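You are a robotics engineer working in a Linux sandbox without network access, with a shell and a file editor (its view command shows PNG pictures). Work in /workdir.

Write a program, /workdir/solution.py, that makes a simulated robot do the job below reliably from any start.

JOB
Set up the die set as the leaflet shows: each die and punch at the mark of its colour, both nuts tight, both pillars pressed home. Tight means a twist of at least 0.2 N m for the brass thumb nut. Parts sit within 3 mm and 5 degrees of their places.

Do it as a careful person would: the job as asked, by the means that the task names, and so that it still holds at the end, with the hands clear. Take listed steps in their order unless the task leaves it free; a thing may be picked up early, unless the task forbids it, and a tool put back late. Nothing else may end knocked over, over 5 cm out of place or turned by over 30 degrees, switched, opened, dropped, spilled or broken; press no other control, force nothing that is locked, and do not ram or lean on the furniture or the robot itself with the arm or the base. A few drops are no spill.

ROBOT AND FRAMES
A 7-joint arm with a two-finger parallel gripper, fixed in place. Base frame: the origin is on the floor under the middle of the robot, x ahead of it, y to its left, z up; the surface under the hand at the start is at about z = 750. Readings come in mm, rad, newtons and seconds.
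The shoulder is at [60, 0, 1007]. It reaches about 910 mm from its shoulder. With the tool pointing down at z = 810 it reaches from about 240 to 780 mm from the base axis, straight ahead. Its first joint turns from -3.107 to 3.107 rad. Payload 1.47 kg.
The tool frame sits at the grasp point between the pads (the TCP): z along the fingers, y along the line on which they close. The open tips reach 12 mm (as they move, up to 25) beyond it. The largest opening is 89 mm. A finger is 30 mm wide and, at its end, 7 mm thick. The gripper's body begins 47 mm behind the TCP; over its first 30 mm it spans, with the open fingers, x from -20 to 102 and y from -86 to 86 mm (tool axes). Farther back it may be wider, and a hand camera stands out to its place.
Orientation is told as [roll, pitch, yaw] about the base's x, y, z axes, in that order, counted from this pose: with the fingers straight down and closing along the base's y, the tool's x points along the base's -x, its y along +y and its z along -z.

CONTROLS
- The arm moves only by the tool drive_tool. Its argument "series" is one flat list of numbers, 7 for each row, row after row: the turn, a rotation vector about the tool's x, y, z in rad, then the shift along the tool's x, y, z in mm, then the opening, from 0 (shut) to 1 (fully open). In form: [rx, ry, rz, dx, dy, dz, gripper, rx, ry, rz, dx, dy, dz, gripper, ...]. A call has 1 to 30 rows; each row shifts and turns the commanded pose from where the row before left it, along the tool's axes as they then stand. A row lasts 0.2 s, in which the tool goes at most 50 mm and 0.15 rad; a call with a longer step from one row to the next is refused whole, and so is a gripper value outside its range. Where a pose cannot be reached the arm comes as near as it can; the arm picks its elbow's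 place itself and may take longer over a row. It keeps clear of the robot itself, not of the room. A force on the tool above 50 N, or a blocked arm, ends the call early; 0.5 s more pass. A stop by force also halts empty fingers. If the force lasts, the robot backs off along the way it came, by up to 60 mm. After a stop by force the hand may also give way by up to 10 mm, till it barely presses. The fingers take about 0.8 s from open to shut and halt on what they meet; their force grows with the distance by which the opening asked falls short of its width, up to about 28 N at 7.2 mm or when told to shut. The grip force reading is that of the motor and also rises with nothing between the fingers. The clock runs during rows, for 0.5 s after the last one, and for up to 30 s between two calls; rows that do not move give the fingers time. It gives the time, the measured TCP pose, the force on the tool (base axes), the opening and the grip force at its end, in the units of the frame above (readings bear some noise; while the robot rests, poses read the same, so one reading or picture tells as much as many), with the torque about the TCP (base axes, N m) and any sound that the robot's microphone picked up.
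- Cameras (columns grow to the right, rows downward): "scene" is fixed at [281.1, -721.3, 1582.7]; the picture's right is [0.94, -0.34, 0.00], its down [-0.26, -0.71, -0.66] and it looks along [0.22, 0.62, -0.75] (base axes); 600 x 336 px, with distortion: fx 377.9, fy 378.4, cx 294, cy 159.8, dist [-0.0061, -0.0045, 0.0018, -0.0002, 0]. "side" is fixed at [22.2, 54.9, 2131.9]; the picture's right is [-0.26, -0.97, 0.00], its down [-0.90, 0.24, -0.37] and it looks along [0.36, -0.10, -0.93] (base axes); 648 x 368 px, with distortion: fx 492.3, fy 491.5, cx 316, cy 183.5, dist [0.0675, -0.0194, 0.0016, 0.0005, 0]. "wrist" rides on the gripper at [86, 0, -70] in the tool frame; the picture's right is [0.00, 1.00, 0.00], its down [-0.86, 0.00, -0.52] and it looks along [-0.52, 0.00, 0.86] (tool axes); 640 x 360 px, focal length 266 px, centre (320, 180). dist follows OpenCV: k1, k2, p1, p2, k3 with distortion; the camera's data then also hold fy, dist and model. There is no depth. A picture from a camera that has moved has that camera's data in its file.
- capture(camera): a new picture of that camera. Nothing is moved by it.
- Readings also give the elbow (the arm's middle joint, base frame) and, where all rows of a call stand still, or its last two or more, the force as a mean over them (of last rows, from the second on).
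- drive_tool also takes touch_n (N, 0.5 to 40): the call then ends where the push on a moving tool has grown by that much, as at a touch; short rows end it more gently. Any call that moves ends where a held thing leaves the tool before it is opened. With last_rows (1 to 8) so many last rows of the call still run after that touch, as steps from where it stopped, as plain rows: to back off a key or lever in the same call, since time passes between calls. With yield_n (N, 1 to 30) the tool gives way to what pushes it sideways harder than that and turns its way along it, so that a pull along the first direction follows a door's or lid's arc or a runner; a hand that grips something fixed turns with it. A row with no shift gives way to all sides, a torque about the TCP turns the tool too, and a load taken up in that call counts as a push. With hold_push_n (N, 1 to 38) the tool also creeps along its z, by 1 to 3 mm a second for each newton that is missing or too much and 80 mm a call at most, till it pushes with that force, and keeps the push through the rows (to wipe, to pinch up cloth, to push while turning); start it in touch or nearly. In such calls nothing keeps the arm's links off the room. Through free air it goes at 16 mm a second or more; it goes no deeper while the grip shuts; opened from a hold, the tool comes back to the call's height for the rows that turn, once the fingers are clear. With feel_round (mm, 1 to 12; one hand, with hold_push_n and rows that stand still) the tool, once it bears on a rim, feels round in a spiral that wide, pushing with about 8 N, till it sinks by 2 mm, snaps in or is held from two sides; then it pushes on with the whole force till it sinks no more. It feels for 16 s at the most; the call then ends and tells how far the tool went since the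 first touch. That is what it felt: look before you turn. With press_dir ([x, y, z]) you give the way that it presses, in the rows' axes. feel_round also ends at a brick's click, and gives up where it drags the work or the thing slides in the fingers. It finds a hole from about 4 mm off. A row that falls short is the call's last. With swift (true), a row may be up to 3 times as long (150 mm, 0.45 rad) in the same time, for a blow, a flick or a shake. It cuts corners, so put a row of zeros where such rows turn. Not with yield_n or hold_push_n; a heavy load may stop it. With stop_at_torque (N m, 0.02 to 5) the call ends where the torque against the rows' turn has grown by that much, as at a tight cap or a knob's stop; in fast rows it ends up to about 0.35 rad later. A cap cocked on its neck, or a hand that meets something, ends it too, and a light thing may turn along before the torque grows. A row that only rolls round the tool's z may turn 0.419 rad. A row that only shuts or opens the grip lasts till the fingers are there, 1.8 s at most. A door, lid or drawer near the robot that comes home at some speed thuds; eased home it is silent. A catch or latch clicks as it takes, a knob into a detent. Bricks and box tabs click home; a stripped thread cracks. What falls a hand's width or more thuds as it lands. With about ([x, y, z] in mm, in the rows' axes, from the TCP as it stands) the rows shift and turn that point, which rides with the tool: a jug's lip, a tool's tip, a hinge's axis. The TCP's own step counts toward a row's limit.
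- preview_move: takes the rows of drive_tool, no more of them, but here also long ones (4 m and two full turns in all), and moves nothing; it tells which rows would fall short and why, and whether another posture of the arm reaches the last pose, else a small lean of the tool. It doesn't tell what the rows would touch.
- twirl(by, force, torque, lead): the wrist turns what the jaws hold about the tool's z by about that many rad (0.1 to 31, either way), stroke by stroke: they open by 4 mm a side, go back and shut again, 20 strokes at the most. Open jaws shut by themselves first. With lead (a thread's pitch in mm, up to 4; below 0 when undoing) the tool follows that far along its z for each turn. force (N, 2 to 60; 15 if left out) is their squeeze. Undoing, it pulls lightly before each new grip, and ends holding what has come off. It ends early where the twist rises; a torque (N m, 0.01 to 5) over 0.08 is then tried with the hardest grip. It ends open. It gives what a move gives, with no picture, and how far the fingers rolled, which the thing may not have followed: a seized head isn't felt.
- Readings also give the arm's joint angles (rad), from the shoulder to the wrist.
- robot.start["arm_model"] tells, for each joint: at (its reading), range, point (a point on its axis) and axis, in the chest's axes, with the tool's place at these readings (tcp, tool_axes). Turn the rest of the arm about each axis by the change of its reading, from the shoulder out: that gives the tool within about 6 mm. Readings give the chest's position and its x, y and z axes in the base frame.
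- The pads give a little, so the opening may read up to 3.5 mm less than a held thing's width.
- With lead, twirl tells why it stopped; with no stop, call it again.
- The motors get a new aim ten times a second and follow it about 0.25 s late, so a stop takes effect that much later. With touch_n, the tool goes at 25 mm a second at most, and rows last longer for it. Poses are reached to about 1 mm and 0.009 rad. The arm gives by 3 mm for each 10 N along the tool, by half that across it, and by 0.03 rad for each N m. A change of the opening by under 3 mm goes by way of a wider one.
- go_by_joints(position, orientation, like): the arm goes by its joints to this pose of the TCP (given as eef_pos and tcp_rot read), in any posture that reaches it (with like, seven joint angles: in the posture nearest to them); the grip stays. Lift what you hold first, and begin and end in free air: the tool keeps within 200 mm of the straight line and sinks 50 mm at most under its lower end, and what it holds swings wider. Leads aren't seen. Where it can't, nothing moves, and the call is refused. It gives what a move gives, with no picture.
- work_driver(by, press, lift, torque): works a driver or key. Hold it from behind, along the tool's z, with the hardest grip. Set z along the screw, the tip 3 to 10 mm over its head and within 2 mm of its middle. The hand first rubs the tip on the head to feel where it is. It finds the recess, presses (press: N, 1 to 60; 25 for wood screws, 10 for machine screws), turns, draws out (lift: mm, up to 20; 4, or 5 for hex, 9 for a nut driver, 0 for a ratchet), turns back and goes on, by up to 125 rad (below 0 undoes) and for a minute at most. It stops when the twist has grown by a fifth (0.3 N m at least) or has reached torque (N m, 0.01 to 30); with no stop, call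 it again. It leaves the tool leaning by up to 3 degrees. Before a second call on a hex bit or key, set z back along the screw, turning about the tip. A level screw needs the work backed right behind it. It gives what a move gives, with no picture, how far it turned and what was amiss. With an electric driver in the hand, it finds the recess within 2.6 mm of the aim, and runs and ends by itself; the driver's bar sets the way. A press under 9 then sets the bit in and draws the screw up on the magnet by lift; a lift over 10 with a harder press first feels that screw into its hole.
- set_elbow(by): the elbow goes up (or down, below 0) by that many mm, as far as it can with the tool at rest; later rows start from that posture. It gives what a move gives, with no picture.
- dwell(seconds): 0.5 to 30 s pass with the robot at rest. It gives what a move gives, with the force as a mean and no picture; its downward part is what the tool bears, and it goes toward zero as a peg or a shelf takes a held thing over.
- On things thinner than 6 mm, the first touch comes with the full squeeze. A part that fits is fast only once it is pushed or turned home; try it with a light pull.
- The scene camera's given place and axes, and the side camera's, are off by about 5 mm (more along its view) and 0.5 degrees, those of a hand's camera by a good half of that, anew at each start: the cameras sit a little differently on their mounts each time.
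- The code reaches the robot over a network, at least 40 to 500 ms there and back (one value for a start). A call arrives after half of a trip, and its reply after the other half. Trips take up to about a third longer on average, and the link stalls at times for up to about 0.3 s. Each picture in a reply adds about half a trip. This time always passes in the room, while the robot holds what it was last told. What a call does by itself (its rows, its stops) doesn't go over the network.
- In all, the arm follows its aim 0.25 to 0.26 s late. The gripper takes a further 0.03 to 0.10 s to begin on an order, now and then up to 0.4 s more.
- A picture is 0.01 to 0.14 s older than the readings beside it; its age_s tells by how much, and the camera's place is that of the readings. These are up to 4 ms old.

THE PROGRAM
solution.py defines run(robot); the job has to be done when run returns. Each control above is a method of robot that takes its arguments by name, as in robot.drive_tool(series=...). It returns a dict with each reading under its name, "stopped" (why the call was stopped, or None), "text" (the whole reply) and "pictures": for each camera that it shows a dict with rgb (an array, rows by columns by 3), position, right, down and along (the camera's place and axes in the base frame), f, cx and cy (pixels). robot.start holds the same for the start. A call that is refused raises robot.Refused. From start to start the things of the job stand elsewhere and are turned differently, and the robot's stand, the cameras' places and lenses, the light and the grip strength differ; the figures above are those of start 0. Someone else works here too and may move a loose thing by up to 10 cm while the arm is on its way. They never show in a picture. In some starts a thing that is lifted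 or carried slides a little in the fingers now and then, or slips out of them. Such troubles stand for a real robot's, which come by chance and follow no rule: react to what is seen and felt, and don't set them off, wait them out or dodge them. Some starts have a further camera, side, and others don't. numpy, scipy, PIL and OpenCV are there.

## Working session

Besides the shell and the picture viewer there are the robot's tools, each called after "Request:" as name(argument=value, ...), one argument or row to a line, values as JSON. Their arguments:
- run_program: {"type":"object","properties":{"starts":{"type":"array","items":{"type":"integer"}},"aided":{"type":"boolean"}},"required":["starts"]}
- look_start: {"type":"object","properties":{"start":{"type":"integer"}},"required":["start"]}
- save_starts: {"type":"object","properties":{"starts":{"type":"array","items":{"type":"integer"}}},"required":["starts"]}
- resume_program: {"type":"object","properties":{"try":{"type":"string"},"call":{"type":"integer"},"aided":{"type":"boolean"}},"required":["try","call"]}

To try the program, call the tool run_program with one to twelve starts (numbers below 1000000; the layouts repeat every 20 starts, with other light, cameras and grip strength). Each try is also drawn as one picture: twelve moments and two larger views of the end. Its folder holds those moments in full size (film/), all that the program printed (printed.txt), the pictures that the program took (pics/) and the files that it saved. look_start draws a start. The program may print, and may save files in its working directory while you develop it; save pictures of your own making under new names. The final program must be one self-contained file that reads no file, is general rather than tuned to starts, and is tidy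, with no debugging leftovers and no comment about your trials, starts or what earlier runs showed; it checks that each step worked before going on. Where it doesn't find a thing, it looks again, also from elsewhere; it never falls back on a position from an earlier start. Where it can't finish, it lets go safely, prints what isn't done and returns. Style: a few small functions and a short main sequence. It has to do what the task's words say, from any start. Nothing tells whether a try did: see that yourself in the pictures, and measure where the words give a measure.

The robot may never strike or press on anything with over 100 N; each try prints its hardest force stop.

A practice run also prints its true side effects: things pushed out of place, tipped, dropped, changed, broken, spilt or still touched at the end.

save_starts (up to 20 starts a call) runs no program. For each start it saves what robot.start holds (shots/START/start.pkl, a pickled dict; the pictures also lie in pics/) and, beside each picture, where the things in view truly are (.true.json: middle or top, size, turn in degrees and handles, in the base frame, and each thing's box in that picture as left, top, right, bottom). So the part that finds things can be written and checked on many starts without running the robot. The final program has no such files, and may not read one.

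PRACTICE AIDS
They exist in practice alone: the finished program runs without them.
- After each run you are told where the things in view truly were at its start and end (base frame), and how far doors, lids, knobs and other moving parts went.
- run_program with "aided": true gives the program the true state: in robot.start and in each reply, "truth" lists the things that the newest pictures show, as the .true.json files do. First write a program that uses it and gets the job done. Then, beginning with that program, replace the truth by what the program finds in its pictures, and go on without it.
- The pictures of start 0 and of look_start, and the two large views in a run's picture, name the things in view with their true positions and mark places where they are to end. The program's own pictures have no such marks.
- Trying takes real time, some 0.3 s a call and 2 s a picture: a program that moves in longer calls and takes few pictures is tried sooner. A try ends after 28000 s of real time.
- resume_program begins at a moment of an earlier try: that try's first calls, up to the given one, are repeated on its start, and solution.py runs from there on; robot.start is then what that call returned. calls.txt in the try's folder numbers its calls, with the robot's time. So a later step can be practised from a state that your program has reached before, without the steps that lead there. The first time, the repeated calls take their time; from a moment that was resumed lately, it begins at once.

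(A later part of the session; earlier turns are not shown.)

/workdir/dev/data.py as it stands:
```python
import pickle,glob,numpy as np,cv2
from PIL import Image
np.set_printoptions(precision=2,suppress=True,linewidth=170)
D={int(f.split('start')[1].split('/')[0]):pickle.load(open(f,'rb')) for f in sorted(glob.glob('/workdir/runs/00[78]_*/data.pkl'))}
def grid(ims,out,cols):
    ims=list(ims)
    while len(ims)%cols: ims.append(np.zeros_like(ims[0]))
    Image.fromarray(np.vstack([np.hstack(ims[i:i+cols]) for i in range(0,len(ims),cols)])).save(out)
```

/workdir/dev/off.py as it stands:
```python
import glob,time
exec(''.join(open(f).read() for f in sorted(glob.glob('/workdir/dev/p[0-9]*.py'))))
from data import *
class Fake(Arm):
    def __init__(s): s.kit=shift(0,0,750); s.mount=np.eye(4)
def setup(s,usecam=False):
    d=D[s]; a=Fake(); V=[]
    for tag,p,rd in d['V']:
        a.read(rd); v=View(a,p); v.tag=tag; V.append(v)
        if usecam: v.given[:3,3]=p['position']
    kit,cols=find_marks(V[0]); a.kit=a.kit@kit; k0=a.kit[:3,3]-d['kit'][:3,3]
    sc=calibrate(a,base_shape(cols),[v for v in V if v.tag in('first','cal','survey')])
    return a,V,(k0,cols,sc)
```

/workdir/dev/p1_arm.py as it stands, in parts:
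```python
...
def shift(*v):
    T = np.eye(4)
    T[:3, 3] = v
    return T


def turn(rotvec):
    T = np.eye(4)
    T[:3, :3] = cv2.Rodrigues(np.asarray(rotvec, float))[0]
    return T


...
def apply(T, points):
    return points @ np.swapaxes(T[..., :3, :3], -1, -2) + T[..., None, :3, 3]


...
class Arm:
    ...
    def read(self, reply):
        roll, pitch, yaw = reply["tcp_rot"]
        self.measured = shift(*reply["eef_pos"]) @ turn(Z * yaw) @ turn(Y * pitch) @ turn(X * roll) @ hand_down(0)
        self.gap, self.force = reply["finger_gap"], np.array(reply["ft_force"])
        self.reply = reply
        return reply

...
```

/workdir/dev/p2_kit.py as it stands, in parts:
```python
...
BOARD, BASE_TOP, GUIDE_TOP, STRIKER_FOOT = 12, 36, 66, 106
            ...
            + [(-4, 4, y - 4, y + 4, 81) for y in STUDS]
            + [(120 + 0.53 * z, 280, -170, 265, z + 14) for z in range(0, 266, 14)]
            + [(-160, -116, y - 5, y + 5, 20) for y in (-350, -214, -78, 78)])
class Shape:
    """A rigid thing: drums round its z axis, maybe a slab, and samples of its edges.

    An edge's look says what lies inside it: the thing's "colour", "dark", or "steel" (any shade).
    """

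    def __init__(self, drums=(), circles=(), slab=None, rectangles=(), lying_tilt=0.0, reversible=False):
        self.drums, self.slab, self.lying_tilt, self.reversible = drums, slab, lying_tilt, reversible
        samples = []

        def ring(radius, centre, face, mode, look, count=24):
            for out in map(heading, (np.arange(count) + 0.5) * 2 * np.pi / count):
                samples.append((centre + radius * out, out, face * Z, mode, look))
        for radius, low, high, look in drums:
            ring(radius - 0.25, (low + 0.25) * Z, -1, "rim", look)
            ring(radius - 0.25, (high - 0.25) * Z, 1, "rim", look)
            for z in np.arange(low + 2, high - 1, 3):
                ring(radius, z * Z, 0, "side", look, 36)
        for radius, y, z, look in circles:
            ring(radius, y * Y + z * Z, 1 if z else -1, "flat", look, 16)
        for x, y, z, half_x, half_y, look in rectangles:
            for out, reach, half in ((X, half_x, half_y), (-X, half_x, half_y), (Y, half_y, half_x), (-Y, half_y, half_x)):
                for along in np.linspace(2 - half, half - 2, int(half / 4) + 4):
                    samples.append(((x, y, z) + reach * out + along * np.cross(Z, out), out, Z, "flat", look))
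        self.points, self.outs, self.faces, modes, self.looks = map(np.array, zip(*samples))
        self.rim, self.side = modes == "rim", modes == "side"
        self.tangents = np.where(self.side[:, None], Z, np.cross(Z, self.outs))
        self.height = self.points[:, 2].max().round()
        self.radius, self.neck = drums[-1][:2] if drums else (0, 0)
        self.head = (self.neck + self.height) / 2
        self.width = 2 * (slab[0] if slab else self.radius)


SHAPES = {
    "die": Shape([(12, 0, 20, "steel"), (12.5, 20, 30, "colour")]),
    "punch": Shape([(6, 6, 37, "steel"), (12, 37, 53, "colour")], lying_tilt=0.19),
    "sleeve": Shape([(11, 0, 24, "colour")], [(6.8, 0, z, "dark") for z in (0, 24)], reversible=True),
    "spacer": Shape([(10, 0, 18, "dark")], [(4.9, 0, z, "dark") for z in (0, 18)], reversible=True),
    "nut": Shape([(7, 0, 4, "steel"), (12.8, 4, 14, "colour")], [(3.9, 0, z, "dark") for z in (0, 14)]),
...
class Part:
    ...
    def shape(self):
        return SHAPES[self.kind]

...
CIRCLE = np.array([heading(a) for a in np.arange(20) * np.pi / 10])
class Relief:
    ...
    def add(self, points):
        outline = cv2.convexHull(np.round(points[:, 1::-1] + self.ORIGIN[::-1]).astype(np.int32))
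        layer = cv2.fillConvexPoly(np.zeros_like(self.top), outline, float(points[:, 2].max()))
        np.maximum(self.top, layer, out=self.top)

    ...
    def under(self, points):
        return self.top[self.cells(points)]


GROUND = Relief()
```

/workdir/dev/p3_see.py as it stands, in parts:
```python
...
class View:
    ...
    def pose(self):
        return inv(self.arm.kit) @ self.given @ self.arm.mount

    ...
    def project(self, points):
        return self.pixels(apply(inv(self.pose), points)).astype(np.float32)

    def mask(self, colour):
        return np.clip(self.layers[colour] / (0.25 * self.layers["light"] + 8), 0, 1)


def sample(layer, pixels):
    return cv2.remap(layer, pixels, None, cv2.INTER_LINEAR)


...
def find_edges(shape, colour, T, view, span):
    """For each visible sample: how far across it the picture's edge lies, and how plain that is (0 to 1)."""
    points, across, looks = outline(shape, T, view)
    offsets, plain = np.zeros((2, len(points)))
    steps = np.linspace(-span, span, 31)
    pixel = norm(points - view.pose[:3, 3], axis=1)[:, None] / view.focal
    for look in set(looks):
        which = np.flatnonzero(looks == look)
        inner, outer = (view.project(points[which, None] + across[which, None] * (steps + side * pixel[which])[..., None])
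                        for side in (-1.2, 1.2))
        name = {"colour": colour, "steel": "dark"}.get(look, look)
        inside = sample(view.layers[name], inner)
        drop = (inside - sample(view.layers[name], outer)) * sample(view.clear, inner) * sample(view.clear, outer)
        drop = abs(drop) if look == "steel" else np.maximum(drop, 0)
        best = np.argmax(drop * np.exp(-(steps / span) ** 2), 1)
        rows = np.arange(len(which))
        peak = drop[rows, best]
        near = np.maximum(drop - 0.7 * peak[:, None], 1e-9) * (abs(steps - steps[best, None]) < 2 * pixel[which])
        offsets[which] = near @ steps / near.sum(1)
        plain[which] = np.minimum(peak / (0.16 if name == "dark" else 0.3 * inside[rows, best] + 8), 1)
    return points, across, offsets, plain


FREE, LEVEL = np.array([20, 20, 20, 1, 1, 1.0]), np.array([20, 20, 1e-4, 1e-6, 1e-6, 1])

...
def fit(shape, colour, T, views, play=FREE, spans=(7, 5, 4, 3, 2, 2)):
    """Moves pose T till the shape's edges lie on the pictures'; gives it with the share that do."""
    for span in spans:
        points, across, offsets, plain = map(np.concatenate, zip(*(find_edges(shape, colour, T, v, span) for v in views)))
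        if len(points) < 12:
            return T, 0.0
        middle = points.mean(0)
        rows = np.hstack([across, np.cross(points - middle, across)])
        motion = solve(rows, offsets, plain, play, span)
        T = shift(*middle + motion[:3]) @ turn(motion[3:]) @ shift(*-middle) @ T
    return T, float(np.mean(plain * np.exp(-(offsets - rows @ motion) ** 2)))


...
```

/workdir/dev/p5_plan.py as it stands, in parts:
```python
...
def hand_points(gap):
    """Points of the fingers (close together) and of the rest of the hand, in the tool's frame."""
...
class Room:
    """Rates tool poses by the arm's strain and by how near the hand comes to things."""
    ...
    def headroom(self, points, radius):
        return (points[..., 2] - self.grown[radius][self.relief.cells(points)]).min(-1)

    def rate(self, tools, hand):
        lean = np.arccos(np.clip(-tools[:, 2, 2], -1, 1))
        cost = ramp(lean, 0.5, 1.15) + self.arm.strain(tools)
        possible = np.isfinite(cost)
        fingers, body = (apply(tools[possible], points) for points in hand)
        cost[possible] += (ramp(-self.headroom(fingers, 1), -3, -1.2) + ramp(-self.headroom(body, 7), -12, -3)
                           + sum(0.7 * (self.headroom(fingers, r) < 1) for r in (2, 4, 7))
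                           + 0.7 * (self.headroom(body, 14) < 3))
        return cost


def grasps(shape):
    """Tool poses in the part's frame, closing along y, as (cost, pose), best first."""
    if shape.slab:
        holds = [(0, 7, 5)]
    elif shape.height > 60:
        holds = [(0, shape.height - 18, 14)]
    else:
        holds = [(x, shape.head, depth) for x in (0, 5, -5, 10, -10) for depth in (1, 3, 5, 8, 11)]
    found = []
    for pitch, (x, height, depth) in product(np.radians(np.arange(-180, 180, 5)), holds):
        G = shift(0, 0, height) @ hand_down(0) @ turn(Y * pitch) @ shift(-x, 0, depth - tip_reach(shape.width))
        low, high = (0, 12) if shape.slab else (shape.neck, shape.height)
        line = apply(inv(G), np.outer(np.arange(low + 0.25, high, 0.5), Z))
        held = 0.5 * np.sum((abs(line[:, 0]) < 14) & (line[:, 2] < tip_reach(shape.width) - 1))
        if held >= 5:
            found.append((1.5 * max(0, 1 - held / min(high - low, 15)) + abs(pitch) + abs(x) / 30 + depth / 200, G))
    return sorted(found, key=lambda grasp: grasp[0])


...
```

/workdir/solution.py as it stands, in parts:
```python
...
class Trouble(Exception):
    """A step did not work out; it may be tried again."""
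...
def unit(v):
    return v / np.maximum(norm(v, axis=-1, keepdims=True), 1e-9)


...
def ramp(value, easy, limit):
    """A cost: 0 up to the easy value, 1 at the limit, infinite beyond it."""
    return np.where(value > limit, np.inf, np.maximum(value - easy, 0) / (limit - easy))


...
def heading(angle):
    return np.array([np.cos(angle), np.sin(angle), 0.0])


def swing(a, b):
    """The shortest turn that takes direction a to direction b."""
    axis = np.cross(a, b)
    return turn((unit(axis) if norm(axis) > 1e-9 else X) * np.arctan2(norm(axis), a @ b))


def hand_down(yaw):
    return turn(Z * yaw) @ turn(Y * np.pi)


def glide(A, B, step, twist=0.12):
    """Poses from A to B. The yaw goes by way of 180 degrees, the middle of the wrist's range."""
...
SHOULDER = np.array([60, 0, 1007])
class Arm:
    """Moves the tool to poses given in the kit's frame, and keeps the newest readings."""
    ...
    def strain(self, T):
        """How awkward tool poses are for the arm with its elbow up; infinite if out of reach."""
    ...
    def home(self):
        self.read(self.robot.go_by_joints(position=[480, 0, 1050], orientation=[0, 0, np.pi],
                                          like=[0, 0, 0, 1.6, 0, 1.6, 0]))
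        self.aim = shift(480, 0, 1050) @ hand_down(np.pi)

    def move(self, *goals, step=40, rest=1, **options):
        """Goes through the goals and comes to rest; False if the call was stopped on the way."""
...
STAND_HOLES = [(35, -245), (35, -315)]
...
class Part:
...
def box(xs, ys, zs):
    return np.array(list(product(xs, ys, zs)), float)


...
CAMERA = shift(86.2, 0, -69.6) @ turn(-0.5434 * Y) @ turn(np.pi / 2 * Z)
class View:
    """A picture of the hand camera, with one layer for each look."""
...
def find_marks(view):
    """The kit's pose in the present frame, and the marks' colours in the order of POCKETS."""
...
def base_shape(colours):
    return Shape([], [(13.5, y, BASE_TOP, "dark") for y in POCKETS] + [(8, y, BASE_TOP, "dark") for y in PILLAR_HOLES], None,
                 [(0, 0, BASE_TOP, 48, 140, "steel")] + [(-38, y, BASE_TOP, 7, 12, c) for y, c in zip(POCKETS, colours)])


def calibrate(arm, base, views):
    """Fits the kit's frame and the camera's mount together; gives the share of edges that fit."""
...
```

View /workdir/tmp/a.png

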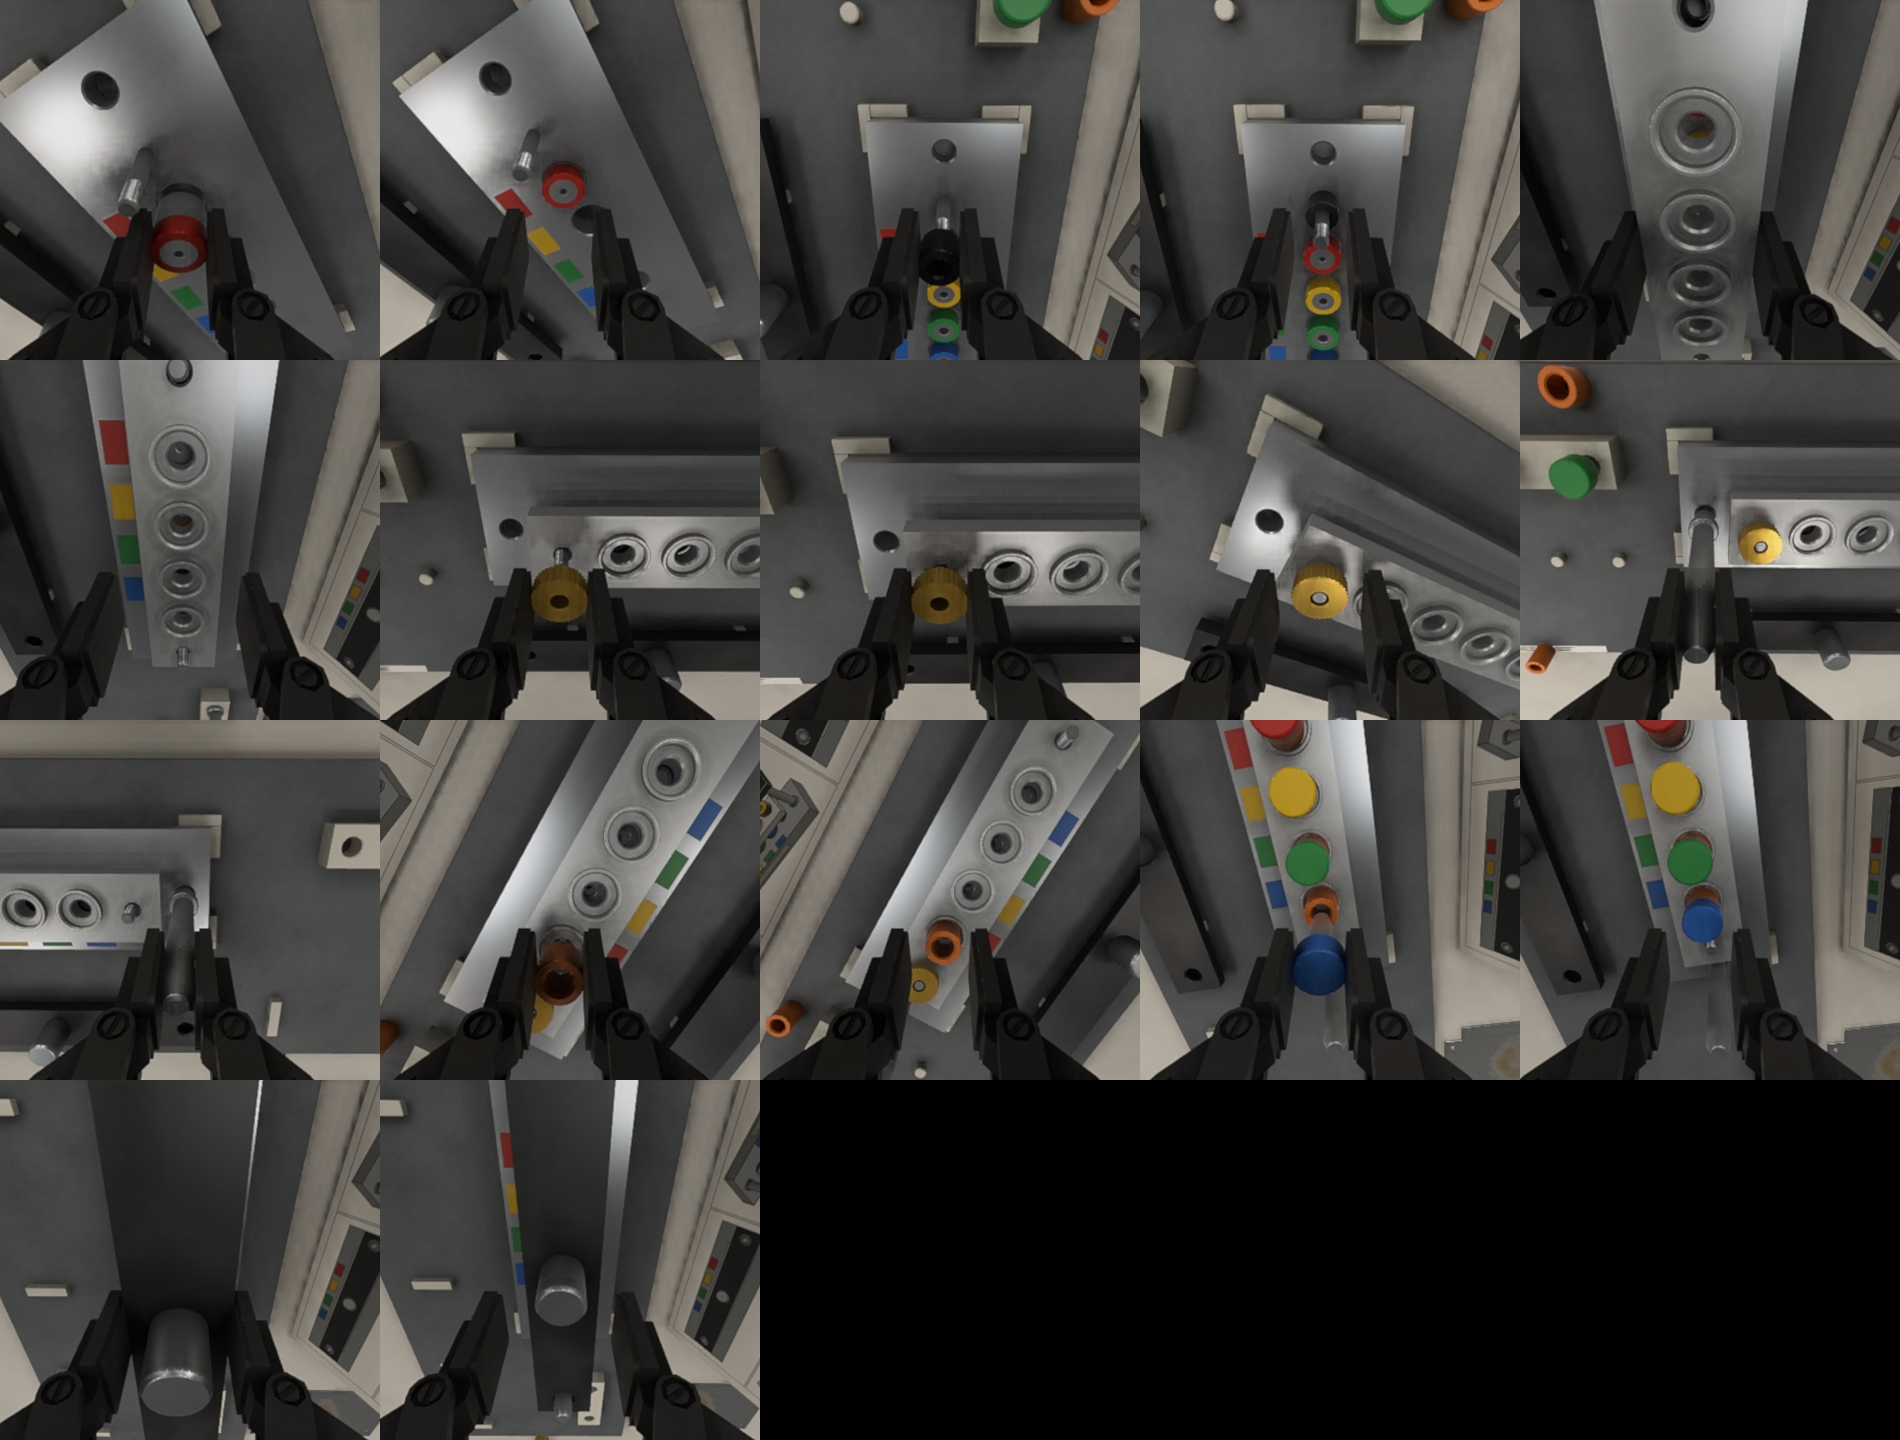

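```bash
cd /workdir && python - <<'E'
p='dev/p2_kit.py'; s=open(p).read()
s=s.replace('''Shape([(12, 0, 20, "steel"), (12.5, 20, 30, "colour")])''','''Shape([(12, 0, 20, "steel"), (12.5, 20, 30, "colour")], [(8, 0, 30, "bare")])''')
s=s.replace('''the thing's "colour", "dark", or "steel" (any shade).''','''the thing's "colour", "bare" of that colour, "dark",
    or "steel" (any shade).''')
s=s.replace("280, -170, 265","280, -225, 270")
open(p,'w').write(s)
p='dev/p3_see.py'; s=open(p).read()
s=s.replace('''for side in (-1.2, 1.2))
        name = {"colour": colour, "steel": "dark"}''','''for side in ((1.2, -1.2) if look == "bare" else (-1.2, 1.2)))
        name = {"colour": colour, "bare": colour, "steel": "dark"}''')
s=s.replace('''    def mask(self, colour):
''','''    def sees(self, point):
        return sample(self.clear, self.project(point + 12 * CIRCLE[None])).mean() > 0.7

    def mask(self, colour):
        if colour == "dark":
            return np.clip(cv2.morphologyEx(self.layers[colour], cv2.MORPH_TOPHAT, np.ones((41, 41))) / 0.4, 0, 1)
''')
open(p,'w').write(s)
E
cat > dev/p4_find.py <<'E'


# ---------------------------------------------------------------- finding the parts

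def table_grid(step, heights):
    return np.stack(np.meshgrid(np.arange(-430, 200, step), np.arange(-480, 600, step), heights, indexing="ij"), -1)


def nearest_views(views, point):
    return sorted((v for v in views if v.sees(point)), key=lambda v: norm(v.pose[:3, 3] - point))[:3]


def find_spots(views, colour, count):
    """Places at which the views agree on a patch of this colour about as big as a part."""
    grid = table_grid(4, np.arange(7, 64, 4))
    points = grid.reshape(len(grid), -1, 3)
    total, weight, seen = np.zeros((3,) + points.shape[:2])
    for view in views:
        pixels, mask = view.project(points), view.mask(colour)
        patch = cv2.GaussianBlur(mask, (0, 0), 5) - (1.2 if colour == "dark" else 0.7) * cv2.GaussianBlur(mask, (0, 0), 14)
        clear = sample(view.clear, pixels)
        trust = clear * (300 / norm(points - view.pose[:3, 3], axis=2)) ** 4
        total, weight, seen = total + trust * sample(patch, pixels), weight + trust, seen + clear
    score = (total / (weight + 1e-9) * (seen > 1.5) * (points[..., 2] > GROUND.under(points) - 6)).reshape(grid.shape[:3])
    spots = []
    while len(spots) < count and score.max() > 0.12:
        spots.append(grid[np.unravel_index(score.argmax(), score.shape)])
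        score[norm(grid[:, :, 0, :2] - spots[-1][:2], axis=2) < 19] = 0
    return spots


def resting_poses(shape, headings):
    """The ways in which a round part rests on a level surface, with its head's middle at the origin."""
    lying = [turn(Z * a) @ turn(Y * (np.pi / 2 - shape.lying_tilt))
             for a in np.arange(headings // (1 + shape.reversible)) * 2 * np.pi / headings]
    return [T @ shift(0, 0, -shape.head) for T in [np.eye(4)] + [turn(Y * np.pi)] * (not shape.reversible) + lying]


def settle(shape, colour, guesses, views):
    """The best fit from these level poses, as (score, pose). Resting flat on board or table is favoured."""
    fits = sorted((fit(shape, colour, T, views, UNTILTED, (7, 5, 3)) for T in guesses), key=lambda f: -f[1])
    found = []
    for T, _ in fits[:3]:
        level, score = fit(shape, colour, T, views, UNTILTED, (3, 2, 2))
        found.append((score + 0.03, level))
        for floor in (0, BOARD):
            if abs(shape.lowest(level) - floor) < 4:
                flat, score = fit(shape, colour, shift(0, 0, floor - shape.lowest(level)) @ level, views, LEVEL, (3, 2, 2))
                found.append((score + 0.08, flat))
        found.append(fit(shape, colour, T, views)[::-1])
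    return max(((score - 0.2 * afloat(shape, T), T) for score, T in found), key=lambda f: f[0])


def afloat(shape, T):
    points = apply(T, shape.points)
    return not (points[:, 2].min() > -4 and (points[:, 2] - GROUND.under(points)).min() < 5)


def identify(shape, colour, spot, views):
    return settle(shape, colour, [shift(*spot) @ T for T in resting_poses(shape, 12)], nearest_views(views, spot))
E
python - <<'E'
p='/workdir/dev/p3_see.py'; s=open(p).read()
s=s.replace('''FREE, LEVEL = np.array([20, 20, 20, 1, 1, 1.0]), np.array([20, 20, 1e-4, 1e-6, 1e-6, 1])''','''# How far a fit may shift along and turn about x, y and z.
FREE, UNTILTED, LEVEL = np.array([[20, 20, 20, 1, 1, 1], [20, 20, 20, 1e-6, 1e-6, 1], [20, 20, 1e-4, 1e-6, 1e-6, 1]])''')
s=s.replace('''    for span in spans:
        points, across, offsets, plain = map(np.concatenate, zip(*(find_edges(shape, colour, T, v, span) for v in views)))
        if len(points) < 12:
            return T, 0.0
''','''    for span in spans:
        found = [find_edges(shape, colour, T, view, span) for view in views]
        if sum(len(edges[0]) for edges in found) < 12:
            return T, 0.0
        points, across, offsets, plain = map(np.concatenate, zip(*found))
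''')
open(p,'w').write(s)
p='/workdir/dev/p2_kit.py'; s=open(p).read()
s=s.replace('''self.radius)

''','''self.radius)

    def lowest(self, T):
        return apply(T, self.points)[:, 2].min() - 0.25

''',1)
open(p,'w').write(s)
E
cat > tmp/t7.py <<'E'
import sys; sys.path.insert(0,'dev')
from off import *
KINDS={'red':['die','punch'],'green':['die','punch'],'blue':['die','punch'],'yellow':['die','punch','nut'],'orange':['sleeve'],'dark':['spacer']}
for s in map(int,sys.argv[1:]):
    a,V,_=setup(s); V=[v for v in V if v.tag!='close']; print('start',s)
    tr=[dict(t,c=apply(inv(a.kit),np.array(t['centre']))[0]) for t in D[s]['truth'] if 'plate' not in t['name']]; hit=set()
    t0=time.time()
    for col,kinds in KINDS.items():
        for sp in find_spots(V,col,8):
            R=sorted([(*identify(SHAPES[k],col,sp,V),k) for k in kinds],key=lambda r:-r[0]); sc,T,k=R[0]
            c=T[:3,3]+T[:3,2]*SHAPES[k].height/2; i=np.argmin([norm(t['c']-c) for t in tr]); t=tr[i]; ok=norm(t['c']-c)<15
            if ok: hit.add(i)
            tilt=np.degrees(np.arccos(T[2,2].clip(-1,1)))
            good=ok and k in t['name'] and norm(t['c']-c)<2.5 and abs(tilt-t['tilt'])<6 and sc>.7 and (len(R)<2 or R[1][0]<sc-.1)
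            if not good and (ok or sc>.45): print('  ',col,sp,' '.join(f'{r[2]} {r[0]:.2f}' for r in R),'tilt',round(tilt),'|',(t['name'],(c-t['c']).round(1).tolist(),t['tilt']) if ok else '-')
    print('  missed',[(t['name'],t['c'].round()) for i,t in enumerate(tr) if i not in hit],round(time.time()-t0))
E
export OMP_NUM_THREADS=1; (python tmp/t7.py 2 3 13 > tmp/o1.txt 2>&1 & python tmp/t7.py 14 17 19 > tmp/o2.txt 2>&1; wait); cat tmp/o1.txt tmp/o2.txt
```

```text
start 2
   red [ 34 256  59] punch 0.68 die 0.53 tilt 2 | ('red punch', [1.1, -0.1, -1.0], 0)
   red [-38  52  35] die 0.61 punch 0.49 tilt 157 | -
   red [134 -44  35] punch 0.49 die 0.34 tilt 94 | -
   red [-178  284   31] die 0.42 punch 0.26 tilt 100 | ('red die', [-0.9, 5.9, -7.4], 0)
   green [-38 -20  35] die 0.72 punch 0.71 tilt 151 | -
   green [ 34 196  63] punch 0.53 die 0.45 tilt 11 | ('green punch', [0.1, -4.8, 0.2], 0)
   green [ 46 216  31] punch 0.52 die 0.43 tilt 0 | -
   green [-178  388   15] die 0.54 punch 0.51 tilt 28 | ('green die', [-1.0, 2.0, -10.3], 0)
   green [ 54 236  15] punch 0.50 die 0.45 tilt 77 | -
   blue [ 34 308  63] punch 0.67 die 0.45 tilt 42 | -
   blue [-38 -52  35] die 0.55 punch 0.48 tilt 78 | -
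   blue [ 38 328  31] punch 0.61 die 0.50 tilt 79 | -
   blue [134 -96  35] die 0.47 punch 0.40 tilt 94 | -
   blue [138  60  39] punch 0.46 die 0.32 tilt 64 | -
   yellow [ -42 -428   15] punch 0.74 nut 0.70 die 0.62 tilt 20 | -
   yellow [ -30 -312   23] nut 0.91 die 0.63 punch 0.50 tilt 0 | -
   yellow [-86 416  43] punch 0.45 die 0.30 nut 0.28 tilt 0 | ('yellow punch', [-0.1, 0.9, 1.8], 0)
   yellow [-38  16  35] nut 0.60 punch 0.48 die 0.44 tilt 90 | -
   yellow [ -38 -408   39] punch 0.71 nut 0.44 die 0.25 tilt 0 | -
   yellow [-86 436  23] punch 0.46 die 0.30 nut 0.28 tilt 2 | ('yellow punch', [-0.1, 0.8, 1.6], 0)
   yellow [146  44  55] nut 0.66 die 0.61 punch 0.45 tilt 53 | -
   orange [ 14 420  19] sleeve 0.75 tilt 0 | ('stripper sleeve', [0.2, 2.1, -2.2], 0)
   orange [ 14 440   7] sleeve 0.51 tilt 92 | ('stripper sleeve', [0.7, 10.4, -3.9], 0)
   dark [ -42 -428   11] spacer 0.55 tilt 0 | -
   dark [   2 -120   35] spacer 0.81 tilt 90 | -
   dark [122 408  19] spacer 0.60 tilt 10 | ('stripper sleeve', [-1.7, -3.1, 2.1], 0)
  missed [('blue punch', array([ 35., 310.,  38.]))] 16
start 3
   red [-38  56  35] die 0.63 punch 0.43 tilt 90 | -
   red [-102  300   15] die 0.80 punch 0.71 tilt 0 | ('red die', [0.1, -0.4, -0.6], 0)
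   red [-98 280  43] die 0.81 punch 0.72 tilt 0 | ('red die', [0.1, -0.4, -0.6], 0)
   red [ 42 276  31] punch 0.74 die 0.43 tilt 18 | ('red punch', [1.8, 6.9, -1.3], 0)
   red [-82 120  31] die 0.33 punch 0.21 tilt 90 | ('stripper sleeve', [2.7, -0.4, 0.1], 0)
   green [-38 -20  35] punch 0.71 die 0.68 tilt 79 | -
   green [ 62 208  55] punch 0.58 die 0.45 tilt 0 | ('green punch', [-0.1, -0.0, -1.4], 0)
   green [ 74 228   7] punch 0.46 die 0.37 tilt 26 | -
   blue [-38 -56  35] die 0.61 punch 0.40 tilt 90 | -
   blue [-122  220   39] die 0.80 punch 0.77 tilt 0 | ('blue die', [0.1, -0.2, -0.6], 0)
   blue [-10 304  23] punch 0.69 die 0.32 tilt 0 | ('blue punch', [-0.1, 0.2, -1.6], 0)
   blue [-10 324   7] punch 0.62 die 0.34 tilt 21 | ('blue punch', [-1.5, 9.1, -2.2], 0)
   yellow [ -38 -316   23] nut 0.94 die 0.73 punch 0.56 tilt 0 | -
   yellow [-26 444  23] punch 0.54 die 0.46 nut 0.32 tilt 79 | ('yellow punch', [-3.0, 5.8, -4.9], 64)
   yellow [ -50 -360   39] nut 0.90 die 0.60 punch 0.58 tilt 0 | -
   yellow [-38  16  35] nut 0.55 punch 0.50 die 0.49 tilt 101 | -
   yellow [ -58 -380    7] nut 0.85 die 0.59 punch 0.57 tilt 0 | -
   yellow [ -38 -288   43] nut 0.97 die 0.66 punch 0.61 tilt 0 | -
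   orange [102 416  11] sleeve 0.68 tilt 90 | ('stripper sleeve', [0.1, 0.3, 0.6], 90)
   orange [ 90 400  47] sleeve 0.64 tilt 90 | ('stripper sleeve', [1.5, 2.5, -3.6], 90)
   orange [114 432   7] sleeve 0.70 tilt 90 | ('stripper sleeve', [-0.4, 0.6, 0.6], 90)
   dark [  -2 -120   35] spacer 0.78 tilt 90 | -
   dark [10 56 31] spacer 0.50 tilt 90 | -
   dark [-102  412    7] spacer 0.48 tilt 90 | ('green die', [-0.7, -2.9, -9.1], 0)
   dark [10 20 31] spacer 0.48 tilt 90 | -
   dark [  2 124  35] spacer 0.70 tilt 90 | -
  missed [('spacer ring', array([  89., -260.,   22.]))] 15
start 13
   red [-10 256  27] punch 0.54 die 0.46 tilt 79 | ('red punch', [2.1, 0.0, 0.6], 79)
   red [-38  56  35] die 0.68 punch 0.45 tilt 90 | -
   red [134 -88  35] punch 0.59 die 0.30 tilt 101 | -
   red [-10 232  63] punch 0.44 die 0.35 tilt 85 | ('red punch', [0.3, 1.8, 7.6], 79)
   red [138  64  43] punch 0.58 die 0.44 tilt 180 | -
   red [-122  316   35] punch 0.34 die 0.30 tilt 79 | ('red die', [3.1, 0.3, -5.4], 0)
   green [-38 -20  35] punch 0.70 die 0.57 tilt 79 | -
   green [ 34 200  59] punch 0.60 die 0.41 tilt 27 | ('green punch', [4.1, 8.7, 3.2], 0)
   green [ 42 220  31] punch 0.55 die 0.33 tilt 79 | -
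   green [ 42 180  11] die 0.59 punch 0.34 tilt 180 | -
   blue [ 34 308  63] punch 0.63 die 0.47 tilt 33 | ('blue punch', [2.3, 13.9, -0.7], 0)
   blue [-38 -52  35] die 0.61 punch 0.47 tilt 90 | -
   blue [ 38 328  31] die 0.56 punch 0.51 tilt 169 | ('blue punch', [1.5, 2.5, 8.9], 0)
   blue [ 138 -136   39] die 0.47 punch 0.32 tilt 90 | -
   blue [134  20  35] die 0.46 punch 0.41 tilt 93 | -
   yellow [  -2 -412   15] nut 0.75 die 0.58 punch 0.39 tilt 24 | -
   yellow [ -50 -292   43] nut 0.90 die 0.62 punch 0.48 tilt 0 | -
   yellow [ -54 -312   23] nut 0.90 die 0.63 punch 0.49 tilt 0 | -
   yellow [-38  20  35] die 0.52 nut 0.52 punch 0.43 tilt 78 | -
   yellow [ -46 -272   63] nut 0.90 die 0.62 punch 0.48 tilt 0 | -
   yellow [-106  360   51] punch 0.67 die 0.31 nut 0.27 tilt 0 | ('yellow punch', [0.1, 0.3, -0.8], 0)
   yellow [  -2 -392   39] nut 0.75 die 0.48 punch 0.45 tilt 24 | -
   yellow [ -50 -332   11] nut 0.91 punch 0.68 die 0.54 tilt 0 | -
   orange [ 10 424  15] sleeve 0.78 tilt 0 | ('stripper sleeve', [-0.3, 2.3, -2.7], 0)
   orange [ 10 400  59] sleeve 0.60 tilt 6 | ('stripper sleeve', [-0.2, 7.1, -9.6], 0)
   dark [  -2 -412   15] spacer 0.60 tilt 90 | -
   dark [  -2 -392   35] spacer 0.60 tilt 90 | -
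   dark [ -2 124  35] spacer 0.67 tilt 90 | -
   dark [  -2 -124   35] spacer 0.67 tilt 90 | -
   dark [ -50 -296   23] spacer 0.53 tilt 109 | -
  missed [('yellow die', array([-135.,  200.,   27.])), ('spacer ring', array([  88., -254.,   21.])), ('spacer ring', array([-192., -257.,   21.]))] 15
start 14
   red [ 70 264  31] punch 0.63 die 0.47 tilt 79 | ('red punch', [0.0, 2.0, -1.2], 79)
   red [-38  52  35] punch 0.65 die 0.62 tilt 79 | -
   red [-134  316   43] die 0.50 punch 0.29 tilt 67 | ('red die', [4.4, 9.1, 4.9], 0)
   red [ 90 264   7] die 0.47 punch 0.41 tilt 70 | ('red punch', [2.7, 11.9, -3.7], 79)
   green [-38 -20  35] punch 0.73 die 0.58 tilt 79 | -
   green [ 74 188  55] punch 0.57 die 0.32 tilt 0 | ('green punch', [0.1, -0.2, -1.5], 0)
   green [ 86 172  39] punch 0.50 die 0.38 tilt 0 | -
   blue [  6 304  63] punch 0.62 die 0.51 tilt 0 | ('blue punch', [0.2, 0.6, -1.0], 0)
   blue [-38 -52  35] punch 0.78 die 0.58 tilt 79 | -
   blue [  6 324   7] die 0.48 punch 0.39 tilt 168 | -
   blue [-110  300   11] punch 0.78 die 0.63 tilt 22 | ('blue die', [0.9, 8.0, -9.4], 0)
   blue [-94 276  27] die 0.54 punch 0.35 tilt 90 | -
   yellow [ -38 -364   23] nut 0.91 die 0.62 punch 0.58 tilt 0 | -
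   yellow [-74 416  35] punch 0.75 nut 0.36 die 0.34 tilt 0 | -
   yellow [-38  16  35] punch 0.69 nut 0.63 die 0.49 tilt 79 | -
   yellow [ -78 -308   31] nut 0.91 die 0.64 punch 0.50 tilt 0 | -
   yellow [ -38 -320   63] nut 0.95 punch 0.71 die 0.66 tilt 0 | -
   yellow [ -62 -280   63] nut 0.93 punch 0.54 die 0.19 tilt 0 | -
   yellow [ -78 -328    7] nut 0.90 die 0.64 punch 0.51 tilt 0 | -
   orange [ 94 372  15] sleeve 0.85 tilt 0 | ('stripper sleeve', [1.6, 2.4, -5.2], 0)
   orange [ 82 356  39] sleeve 0.98 tilt 0 | ('stripper sleeve', [3.6, 5.1, -11.7], 0)
   orange [-210  296   11] sleeve 0.59 tilt 96 | ('stripper sleeve', [-1.6, 2.7, -0.6], 90)
   orange [-206  276   27] sleeve 0.63 tilt 90 | ('stripper sleeve', [-0.4, 1.1, 1.3], 90)
   dark [  -2 -120   39] spacer 0.49 tilt 0 | -
   dark [ 6 60 35] spacer 0.51 tilt 90 | -
   dark [-234  120   23] spacer 0.49 tilt 0 | ('stripper sleeve', [1.3, -1.8, 1.3], 0)
   dark [ 6 24 31] spacer 0.49 tilt 90 | -
   dark [ 34 256  35] spacer 0.53 tilt 90 | -
  missed [('yellow punch', array([-72., 411.,  26.])), ('spacer ring', array([  -8., -272.,   21.]))] 14
start 17
   red [ 82 252  23] punch 0.70 die 0.53 tilt 79 | ('red punch', [0.4, -1.6, 0.7], 79)
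   red [-38  52  35] die 0.65 punch 0.62 tilt 90 | -
   red [130 -64  31] die 0.64 punch 0.49 tilt 90 | -
   green [-38 -20  35] die 0.71 punch 0.38 tilt 144 | -
   green [ 62 180  51] punch 0.57 die 0.42 tilt 3 | ('green punch', [-0.6, -0.9, -0.6], 0)
   green [ 130 -100   27] die 0.74 punch 0.40 tilt 90 | -
   green [ 74 200  19] punch 0.45 die 0.32 tilt 0 | -
   green [ 74 156  23] punch 0.40 die 0.30 tilt 11 | ('green punch', [4.5, -5.0, -6.2], 0)
   blue [110 332  47] punch 0.55 die 0.21 tilt 0 | ('blue punch', [1.0, 1.5, -2.6], 0)
   blue [-38 -52  35] die 0.50 punch 0.44 tilt 77 | -
   blue [122 348  19] punch 0.55 die 0.45 tilt 0 | ('blue punch', [1.5, 1.8, -5.5], 0)
   blue [ 130 -116   27] punch 0.68 die 0.58 tilt 79 | -
   yellow [   6 -408   15] nut 0.56 punch 0.47 die 0.42 tilt 48 | -
   yellow [ -54 -300   39] nut 0.89 punch 0.67 die 0.61 tilt 0 | -
   yellow [ 82 436  43] punch 0.68 nut 0.39 die 0.36 tilt 0 | -
   yellow [ -50 -280   63] nut 0.89 punch 0.66 die 0.60 tilt 0 | -
   yellow [ 90 456  23] punch 0.62 die 0.37 nut 0.36 tilt 0 | ('yellow punch', [1.2, 4.6, -5.5], 0)
   yellow [-38  20  35] nut 0.58 punch 0.49 die 0.48 tilt 102 | -
   yellow [ -54 -320   11] nut 0.89 punch 0.66 die 0.60 tilt 0 | -
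   dark [ -2 124  35] spacer 0.64 tilt 90 | -
   dark [-222  148   23] spacer 0.55 tilt 0 | ('stripper sleeve', [0.7, -0.3, -2.8], 0)
   dark [  -2 -124   35] spacer 0.70 tilt 90 | -
   dark [ -46 -292   31] spacer 0.55 tilt 90 | -
   dark [10 20 31] spacer 0.69 tilt 90 | -
  missed [('yellow die', array([-104.,  188.,   27.]))] 15
start 19
   red [-18 244  27] punch 0.51 die 0.46 tilt 79 | ('red punch', [-2.1, -1.2, 1.2], 79)
   red [-38  56  35] die 0.65 punch 0.46 tilt 90 | -
   red [130 -76  31] punch 0.78 die 0.60 tilt 108 | -
   red [138  76  39] punch 0.49 die 0.37 tilt 93 | -
   red [-22 264   7] die 0.64 punch 0.50 tilt 81 | -
   green [-38 -20  35] die 0.71 punch 0.61 tilt 150 | -
   green [  6 204  63] punch 0.56 die 0.42 tilt 2 | ('green punch', [0.2, -0.6, -0.6], 0)
   green [ 10 224  35] punch 0.49 die 0.36 tilt 28 | -
   green [ 130 -108   31] punch 0.68 die 0.65 tilt 79 | -
   blue [ 58 300  59] punch 0.58 die 0.43 tilt 0 | ('blue punch', [0.0, 0.5, -0.4], 0)
   blue [-38 -56  35] die 0.62 punch 0.57 tilt 90 | -
   blue [-94 228  39] die 0.74 punch 0.72 tilt 0 | ('blue die', [-0.3, -0.3, 0.5], 0)
   blue [-98 248  23] die 0.76 punch 0.71 tilt 0 | ('blue die', [-0.3, -0.4, 0.5], 0)
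   blue [ 130 -128   31] die 0.68 punch 0.38 tilt 90 | -
   yellow [ -42 -356   19] nut 0.88 die 0.63 punch 0.54 tilt 0 | -
   yellow [-38  20  35] nut 0.56 die 0.48 punch 0.47 tilt 90 | -
   yellow [ 82 368  47] punch 0.55 die 0.27 nut 0.26 tilt 0 | ('yellow punch', [1.5, 3.1, -5.0], 0)
   yellow [ -70 -268   15] nut 0.79 die 0.55 punch 0.52 tilt 0 | -
   yellow [ -42 -316   59] nut 0.88 die 0.60 punch 0.53 tilt 0 | -
   yellow [ 90 388  19] punch 0.59 die 0.37 nut 0.24 tilt 11 | ('yellow punch', [4.0, 3.2, -1.7], 0)
   yellow [ -38 -336   51] nut 0.89 die 0.62 punch 0.50 tilt 0 | -
   dark [ -2 124  35] spacer 0.59 tilt 90 | -
   dark [  -2 -124   31] spacer 0.74 tilt 90 | -
   dark [10 20 31] spacer 0.65 tilt 90 | -
   dark [ 6 60 35] spacer 0.50 tilt 90 | -
   dark [ -2 -48  55] spacer 0.50 tilt 90 | -
   dark [-34 412  11] spacer 0.61 tilt 90 | ('green die', [0.8, -6.0, -4.3], 0)
  missed [] 15
```

```bash
cd /workdir && python - <<'E'
p='dev/p5_plan.py'; s=open(p).read()
s=s.replace("cost = ramp(lean, 0.5, 1.15) + self.arm.strain(tools)","cost = ramp(lean, 0.5, 1.15) + np.maximum(self.arm.strain(tools), self.arm.strain(shift(0, 0, 100) @ tools))")
s=s.replace('''        return cost


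def grasps''','''        return cost

    def raised(self, T, height):
        """The way up from pose T to this height; past 100 mm it draws in as far as the arm needs."""
        rise = max(0, height - T[2, 3])
        inward = -unit((self.arm.kit @ T)[:3, 3] * (1, 1, 0))
        tops = np.array([shift(*inward * draw + rise * Z) @ T for draw in range(0, 150, 10)])
        return [shift(0, 0, min(rise, 100)) @ T, tops[np.isfinite(self.arm.strain(tops)).argmax()]]

    def route(self, A, B, points):
        """The way up from A, and down to B, that takes these points of the hand well over everything."""
        for height in range(80, 400, 15):
            up, down = self.raised(A, height), self.raised(B, height)[::-1]
            across = inv(self.arm.kit) @ glide(self.arm.kit @ up[1], self.arm.kit @ down[0], 10)
            swept = apply(np.array([up[1], *across]), points)
            if self.headroom(swept, 14).min() > 16 and swept[..., 2].min() > 80:
                break
        return up, down


def grasps''')
open(p,'w').write(s)
E
cat > dev/p6_cell.py <<'E'


# ---------------------------------------------------------------- the workplace

class Bench:
    """The arm, the parts and what is known of them."""

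    def __init__(self, robot):
        self.arm = Arm(robot)
        self.parts = []

    def room(self, without=None):
        return Room(self.arm, [p for p in self.parts if p is not without and p.pose is not None])

    def travel(self, goal, room, load=np.zeros((0, 3))):
        arm = self.arm
        up, down = room.route(inv(arm.kit) @ arm.aim, goal, np.vstack([*hand_points(max(arm.gap, arm.opening)), load]))
        if not (arm.move(*up, down[0], step=25 if len(load) else 40) and arm.move(down[1], goal, step=25, touch_n=12)):
            raise Trouble("the arm was stopped on its way")

    def snap(self):
        return View(self.arm, self.arm.robot.capture(camera="wrist")["pictures"]["wrist"])

    def look(self, point, distance, outward=0.0, leftward=0.0, roll=0.0):
        """A view of the point from above, slanting as asked, or from as near there as the arm can get."""
        room, hand = self.room(), hand_points(10)
        x, y, _ = apply(self.arm.kit, np.array(point))[0] - SHOULDER
        ahead = np.arctan2(y, x)
        upright = hand_down(np.pi + ahead + roll) @ turn(0.36 * Y) @ CAMERA
        upright[:3, 3] = 0
        choices = box(range(0, 200, 20), np.arange(0, 1.3, 0.1), [0])
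        slants = unit(Z + np.outer(outward - choices[:, 1], heading(ahead)) + leftward * heading(ahead + np.pi / 2))
        tools = np.array([shift(*point + (distance + back) * slant) @ swing(Z, slant) @ upright @ inv(CAMERA)
                          for back, slant in zip(choices[:, 0], slants)])
        cost = choices @ (0.02, 5, 0) + room.rate(shift(0, 0, -25) @ tools, hand)
        self.arm.opening = 10
        self.travel(tools[cost.argmin()], room)
        return self.snap()

    def overview(self, offset=0):
        rows = ((70, range(-360, 500, 160)), (-90, range(440, -400, -200)), (-240, range(-300, 500, 170)))
        return [self.look(np.array([x + offset / 2, y + offset, 0]), 300) for x, ys in rows for y in ys]

    def close_views(self, point):
        return [self.look(point, 200, *slant) for slant in ((0.1, 0.5), (-0.5, 0), (0.1, -0.5))]
E
cat > dev/x_collect.py <<'E'

import pickle
def run(robot):
    b=Bench(robot); a=b.arm; a.home(); V=[]; truth=robot.start['truth']; tag=['first']
    def snap():
        p=robot.capture(camera='wrist')['pictures']['wrist']
        V.append((tag[0],p,{k:v for k,v in a.reply.items() if k!='truth'})); return View(a,p)
    b.snap=snap
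    v=b.look(np.array([620.,0,0]),370); kit,cols=find_marks(v); a.kit=a.kit@kit
    b.parts=[Part('pillar','dark',shift(x,y,14)) for x,y in STAND_HOLES]
    tag[0]='cal'; m=np.array([-38.,0,36])
    W=[v]+[b.look(m,200,*o) for o in ((.3,0,0),(-.1,-.3,-1.9),(-.3,0,0),(-.1,.3,1.9))]
    tag[0]='survey'; W+=b.overview()
    calibrate(a,base_shape(cols),W)
    pts=[apply(inv(a.kit),np.array(t['centre']))[0] for t in truth if t['tilt'] or t['name'] in('spacer ring','striker plate','guide plate','yellow punch','yellow die')]
    pts+=[np.array([35.,-315,70])]+[s for s in find_spots(W,'yellow',8) if s[1]<-385 and s[2]<30][:1]
    for i,p in enumerate(pts):
        tag[0]=('close',*p.round(1))
        try: b.close_views(p)
        except Trouble as e: print(e,p.round(),a.reply['stopped'],a.reply['joint angles'])
    gy=[t for t in truth if t['name']=='guide plate'][0]['centre'][1]
    pickle.dump(dict(V=V,truth=truth,kit=shift(662,gy+282,750)),open('data.pkl','wb'))
E
cat dev/p[0-9]*.py dev/x_collect.py > solution.py
cat > dev/sim.py <<'E'
# kinematic dummy robot for syntax / geometry checks
import numpy as np,pickle,cv2
from scipy.spatial.transform import Rotation as Ro
class Dummy:
    class Refused(Exception): pass
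    def __init__(s):
        s.T=np.diag([-1.,1,-1,1]); s.T[:3,3]=400,0,1060; s.gap=88; s.start=s.rep(); s.rows=0; s.calls=0
    def rep(s): return dict(eef_pos=list(s.T[:3,3]),tcp_rot=list(Ro.from_matrix(s.T[:3,:3]@np.diag([-1,1,-1])).as_euler('xyz')),finger_gap=s.gap,ft_force=[0,0,0],stopped=None,text='')
    def go_by_joints(s,position,orientation,like):
        s.T[:3,3]=position; s.T[:3,:3]=Ro.from_euler('xyz',orientation).as_matrix()@np.diag([-1,1,-1]); return s.rep()
    def drive_tool(s,series,**k):
        R=np.reshape(series,(-1,7)); assert 1<=len(R)<=30; s.calls+=1
        for r in R:
            assert np.linalg.norm(r[:3])<=.15 and np.linalg.norm(r[3:6])<=50
            S=np.eye(4); S[:3,:3]=Ro.from_rotvec(r[:3]).as_matrix(); S[:3,3]=r[3:6]; s.T=s.T@S; s.gap=r[6]*88.8; s.rows+=1
        return s.rep()
E
python - <<'E'
import sys,time; sys.path.insert(0,'/workdir/dev')
exec(open('/workdir/solution.py').read())
from sim import *
np.set_printoptions(precision=2,suppress=True)
r=Dummy(); b=Bench(r); a=b.arm; a.home()
def snap(): C=a.pose@CAMERA; print(a.pose[:3,3].round(),a.pose[:3,2],'cam',C[:3,3].round(),a.strain(a.pose).round(2),r.rows,r.calls)
b.snap=snap; t=time.time()
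b.look(np.array([620.,0,0]),370); a.kit=shift(662,55,750)
b.parts=[Part('pillar','dark',shift(x,y,14)) for x,y in STAND_HOLES]
[b.look(np.array([-38.,0,36]),200,*o) for o in ((.3,0,0),(-.1,-.3,-1.9),(-.3,0,0),(-.1,.3,1.9))]
b.overview(); b.close_views(np.array([110,430,10.]));b.close_views(np.array([105,-230,10.])); print(time.time()-t)
E
```

```text
[564.   0. 274.] [ 0.35 -0.   -0.94] cam [620.   0. 370.] 0.0 9 2
[-62.  -2. 152.] [ 0.07  0.01 -1.  ] cam [ 19.   6. 228.] 0.0 19 4
[-33.  21. 153.] [-0.01 -0.05 -1.  ] cam [-51. -59. 227.] 0.0 42 6
[-133.   -9.  158.] [ 0.6   0.06 -0.8 ] cam [-107.   -7.  266.] 0.15 70 8
[-29. -20. 153.] [-0.02  0.05 -1.  ] cam [-63.  55. 227.] 0.0 98 10
[  19. -337.  204.] [ 0.32 -0.15 -0.94] cam [  70. -360.  300.] 0.0 128 12
[  15. -188.  204.] [ 0.34 -0.07 -0.94] cam [  70. -200.  300.] 0.0 138 14
[ 14. -41. 204.] [ 0.35  0.01 -0.94] cam [ 70. -40. 300.] 0.0 148 16
[ 16. 106. 204.] [ 0.34  0.09 -0.94] cam [ 70. 120. 300.] 0.0 158 18
[ 20. 255. 204.] [ 0.32  0.16 -0.94] cam [ 70. 280. 300.] 0.0 168 20
[  9. 395. 198.] [ 0.36  0.26 -0.9 ] cam [ 46. 422. 299.] 0.0 178 22
[-130.  401.  204.] [ 0.25  0.24 -0.94] cam [-90. 440. 300.] 0.0 188 24
[-139.  212.  204.] [ 0.31  0.18 -0.94] cam [-90. 240. 300.] 0.0 199 26
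[-145.   30.  204.] [ 0.35  0.06 -0.94] cam [-90.  40. 300.] 0.0 210 28
[-145. -149.  204.] [ 0.35 -0.07 -0.94] cam [ -90. -160.  300.] 0.0 221 30
[-138. -331.  204.] [ 0.3  -0.18 -0.94] cam [ -90. -360.  300.] 0.0 232 32
[-287. -269.  204.] [ 0.29 -0.2  -0.94] cam [-240. -300.  300.] 0.0 243 34
[-295. -119.  204.] [ 0.34 -0.07 -0.94] cam [-240. -130.  300.] 0.0 254 36
[-294.   26.  204.] [ 0.34  0.09 -0.94] cam [-240.   40.  300.] 0.0 266 38
[-285.  177.  204.] [ 0.28  0.21 -0.94] cam [-240.  210.  300.] 0.0 277 40
[-276.  337.  204.] [ 0.23  0.27 -0.94] cam [-240.  380.  300.] 0.0 288 42
[ 25. 425.  92.] [ 0.65 -0.04 -0.76] cam [ 31. 483. 186.] 0.08 304 44
[  0. 355. 150.] [ 0.61  0.41 -0.68] cam [  7. 360. 260.] 0.0 315 46
[ 74. 352.  92.] [ 0.2   0.62 -0.76] cam [130. 337. 186.] 0.08 327 48
[  71. -172.  108.] [ 0.16 -0.48 -0.87] cam [ 144. -148.  188.] 0.0 349 50
[ -67. -187.  239.] [ 0.71 -0.18 -0.68] cam [ -60. -189.  350.] 0.04 362 52
[  47. -301.  179.] [ 0.36  0.35 -0.87] cam [  99. -357.  259.] 0.0 375 54
2.3388144969940186
```

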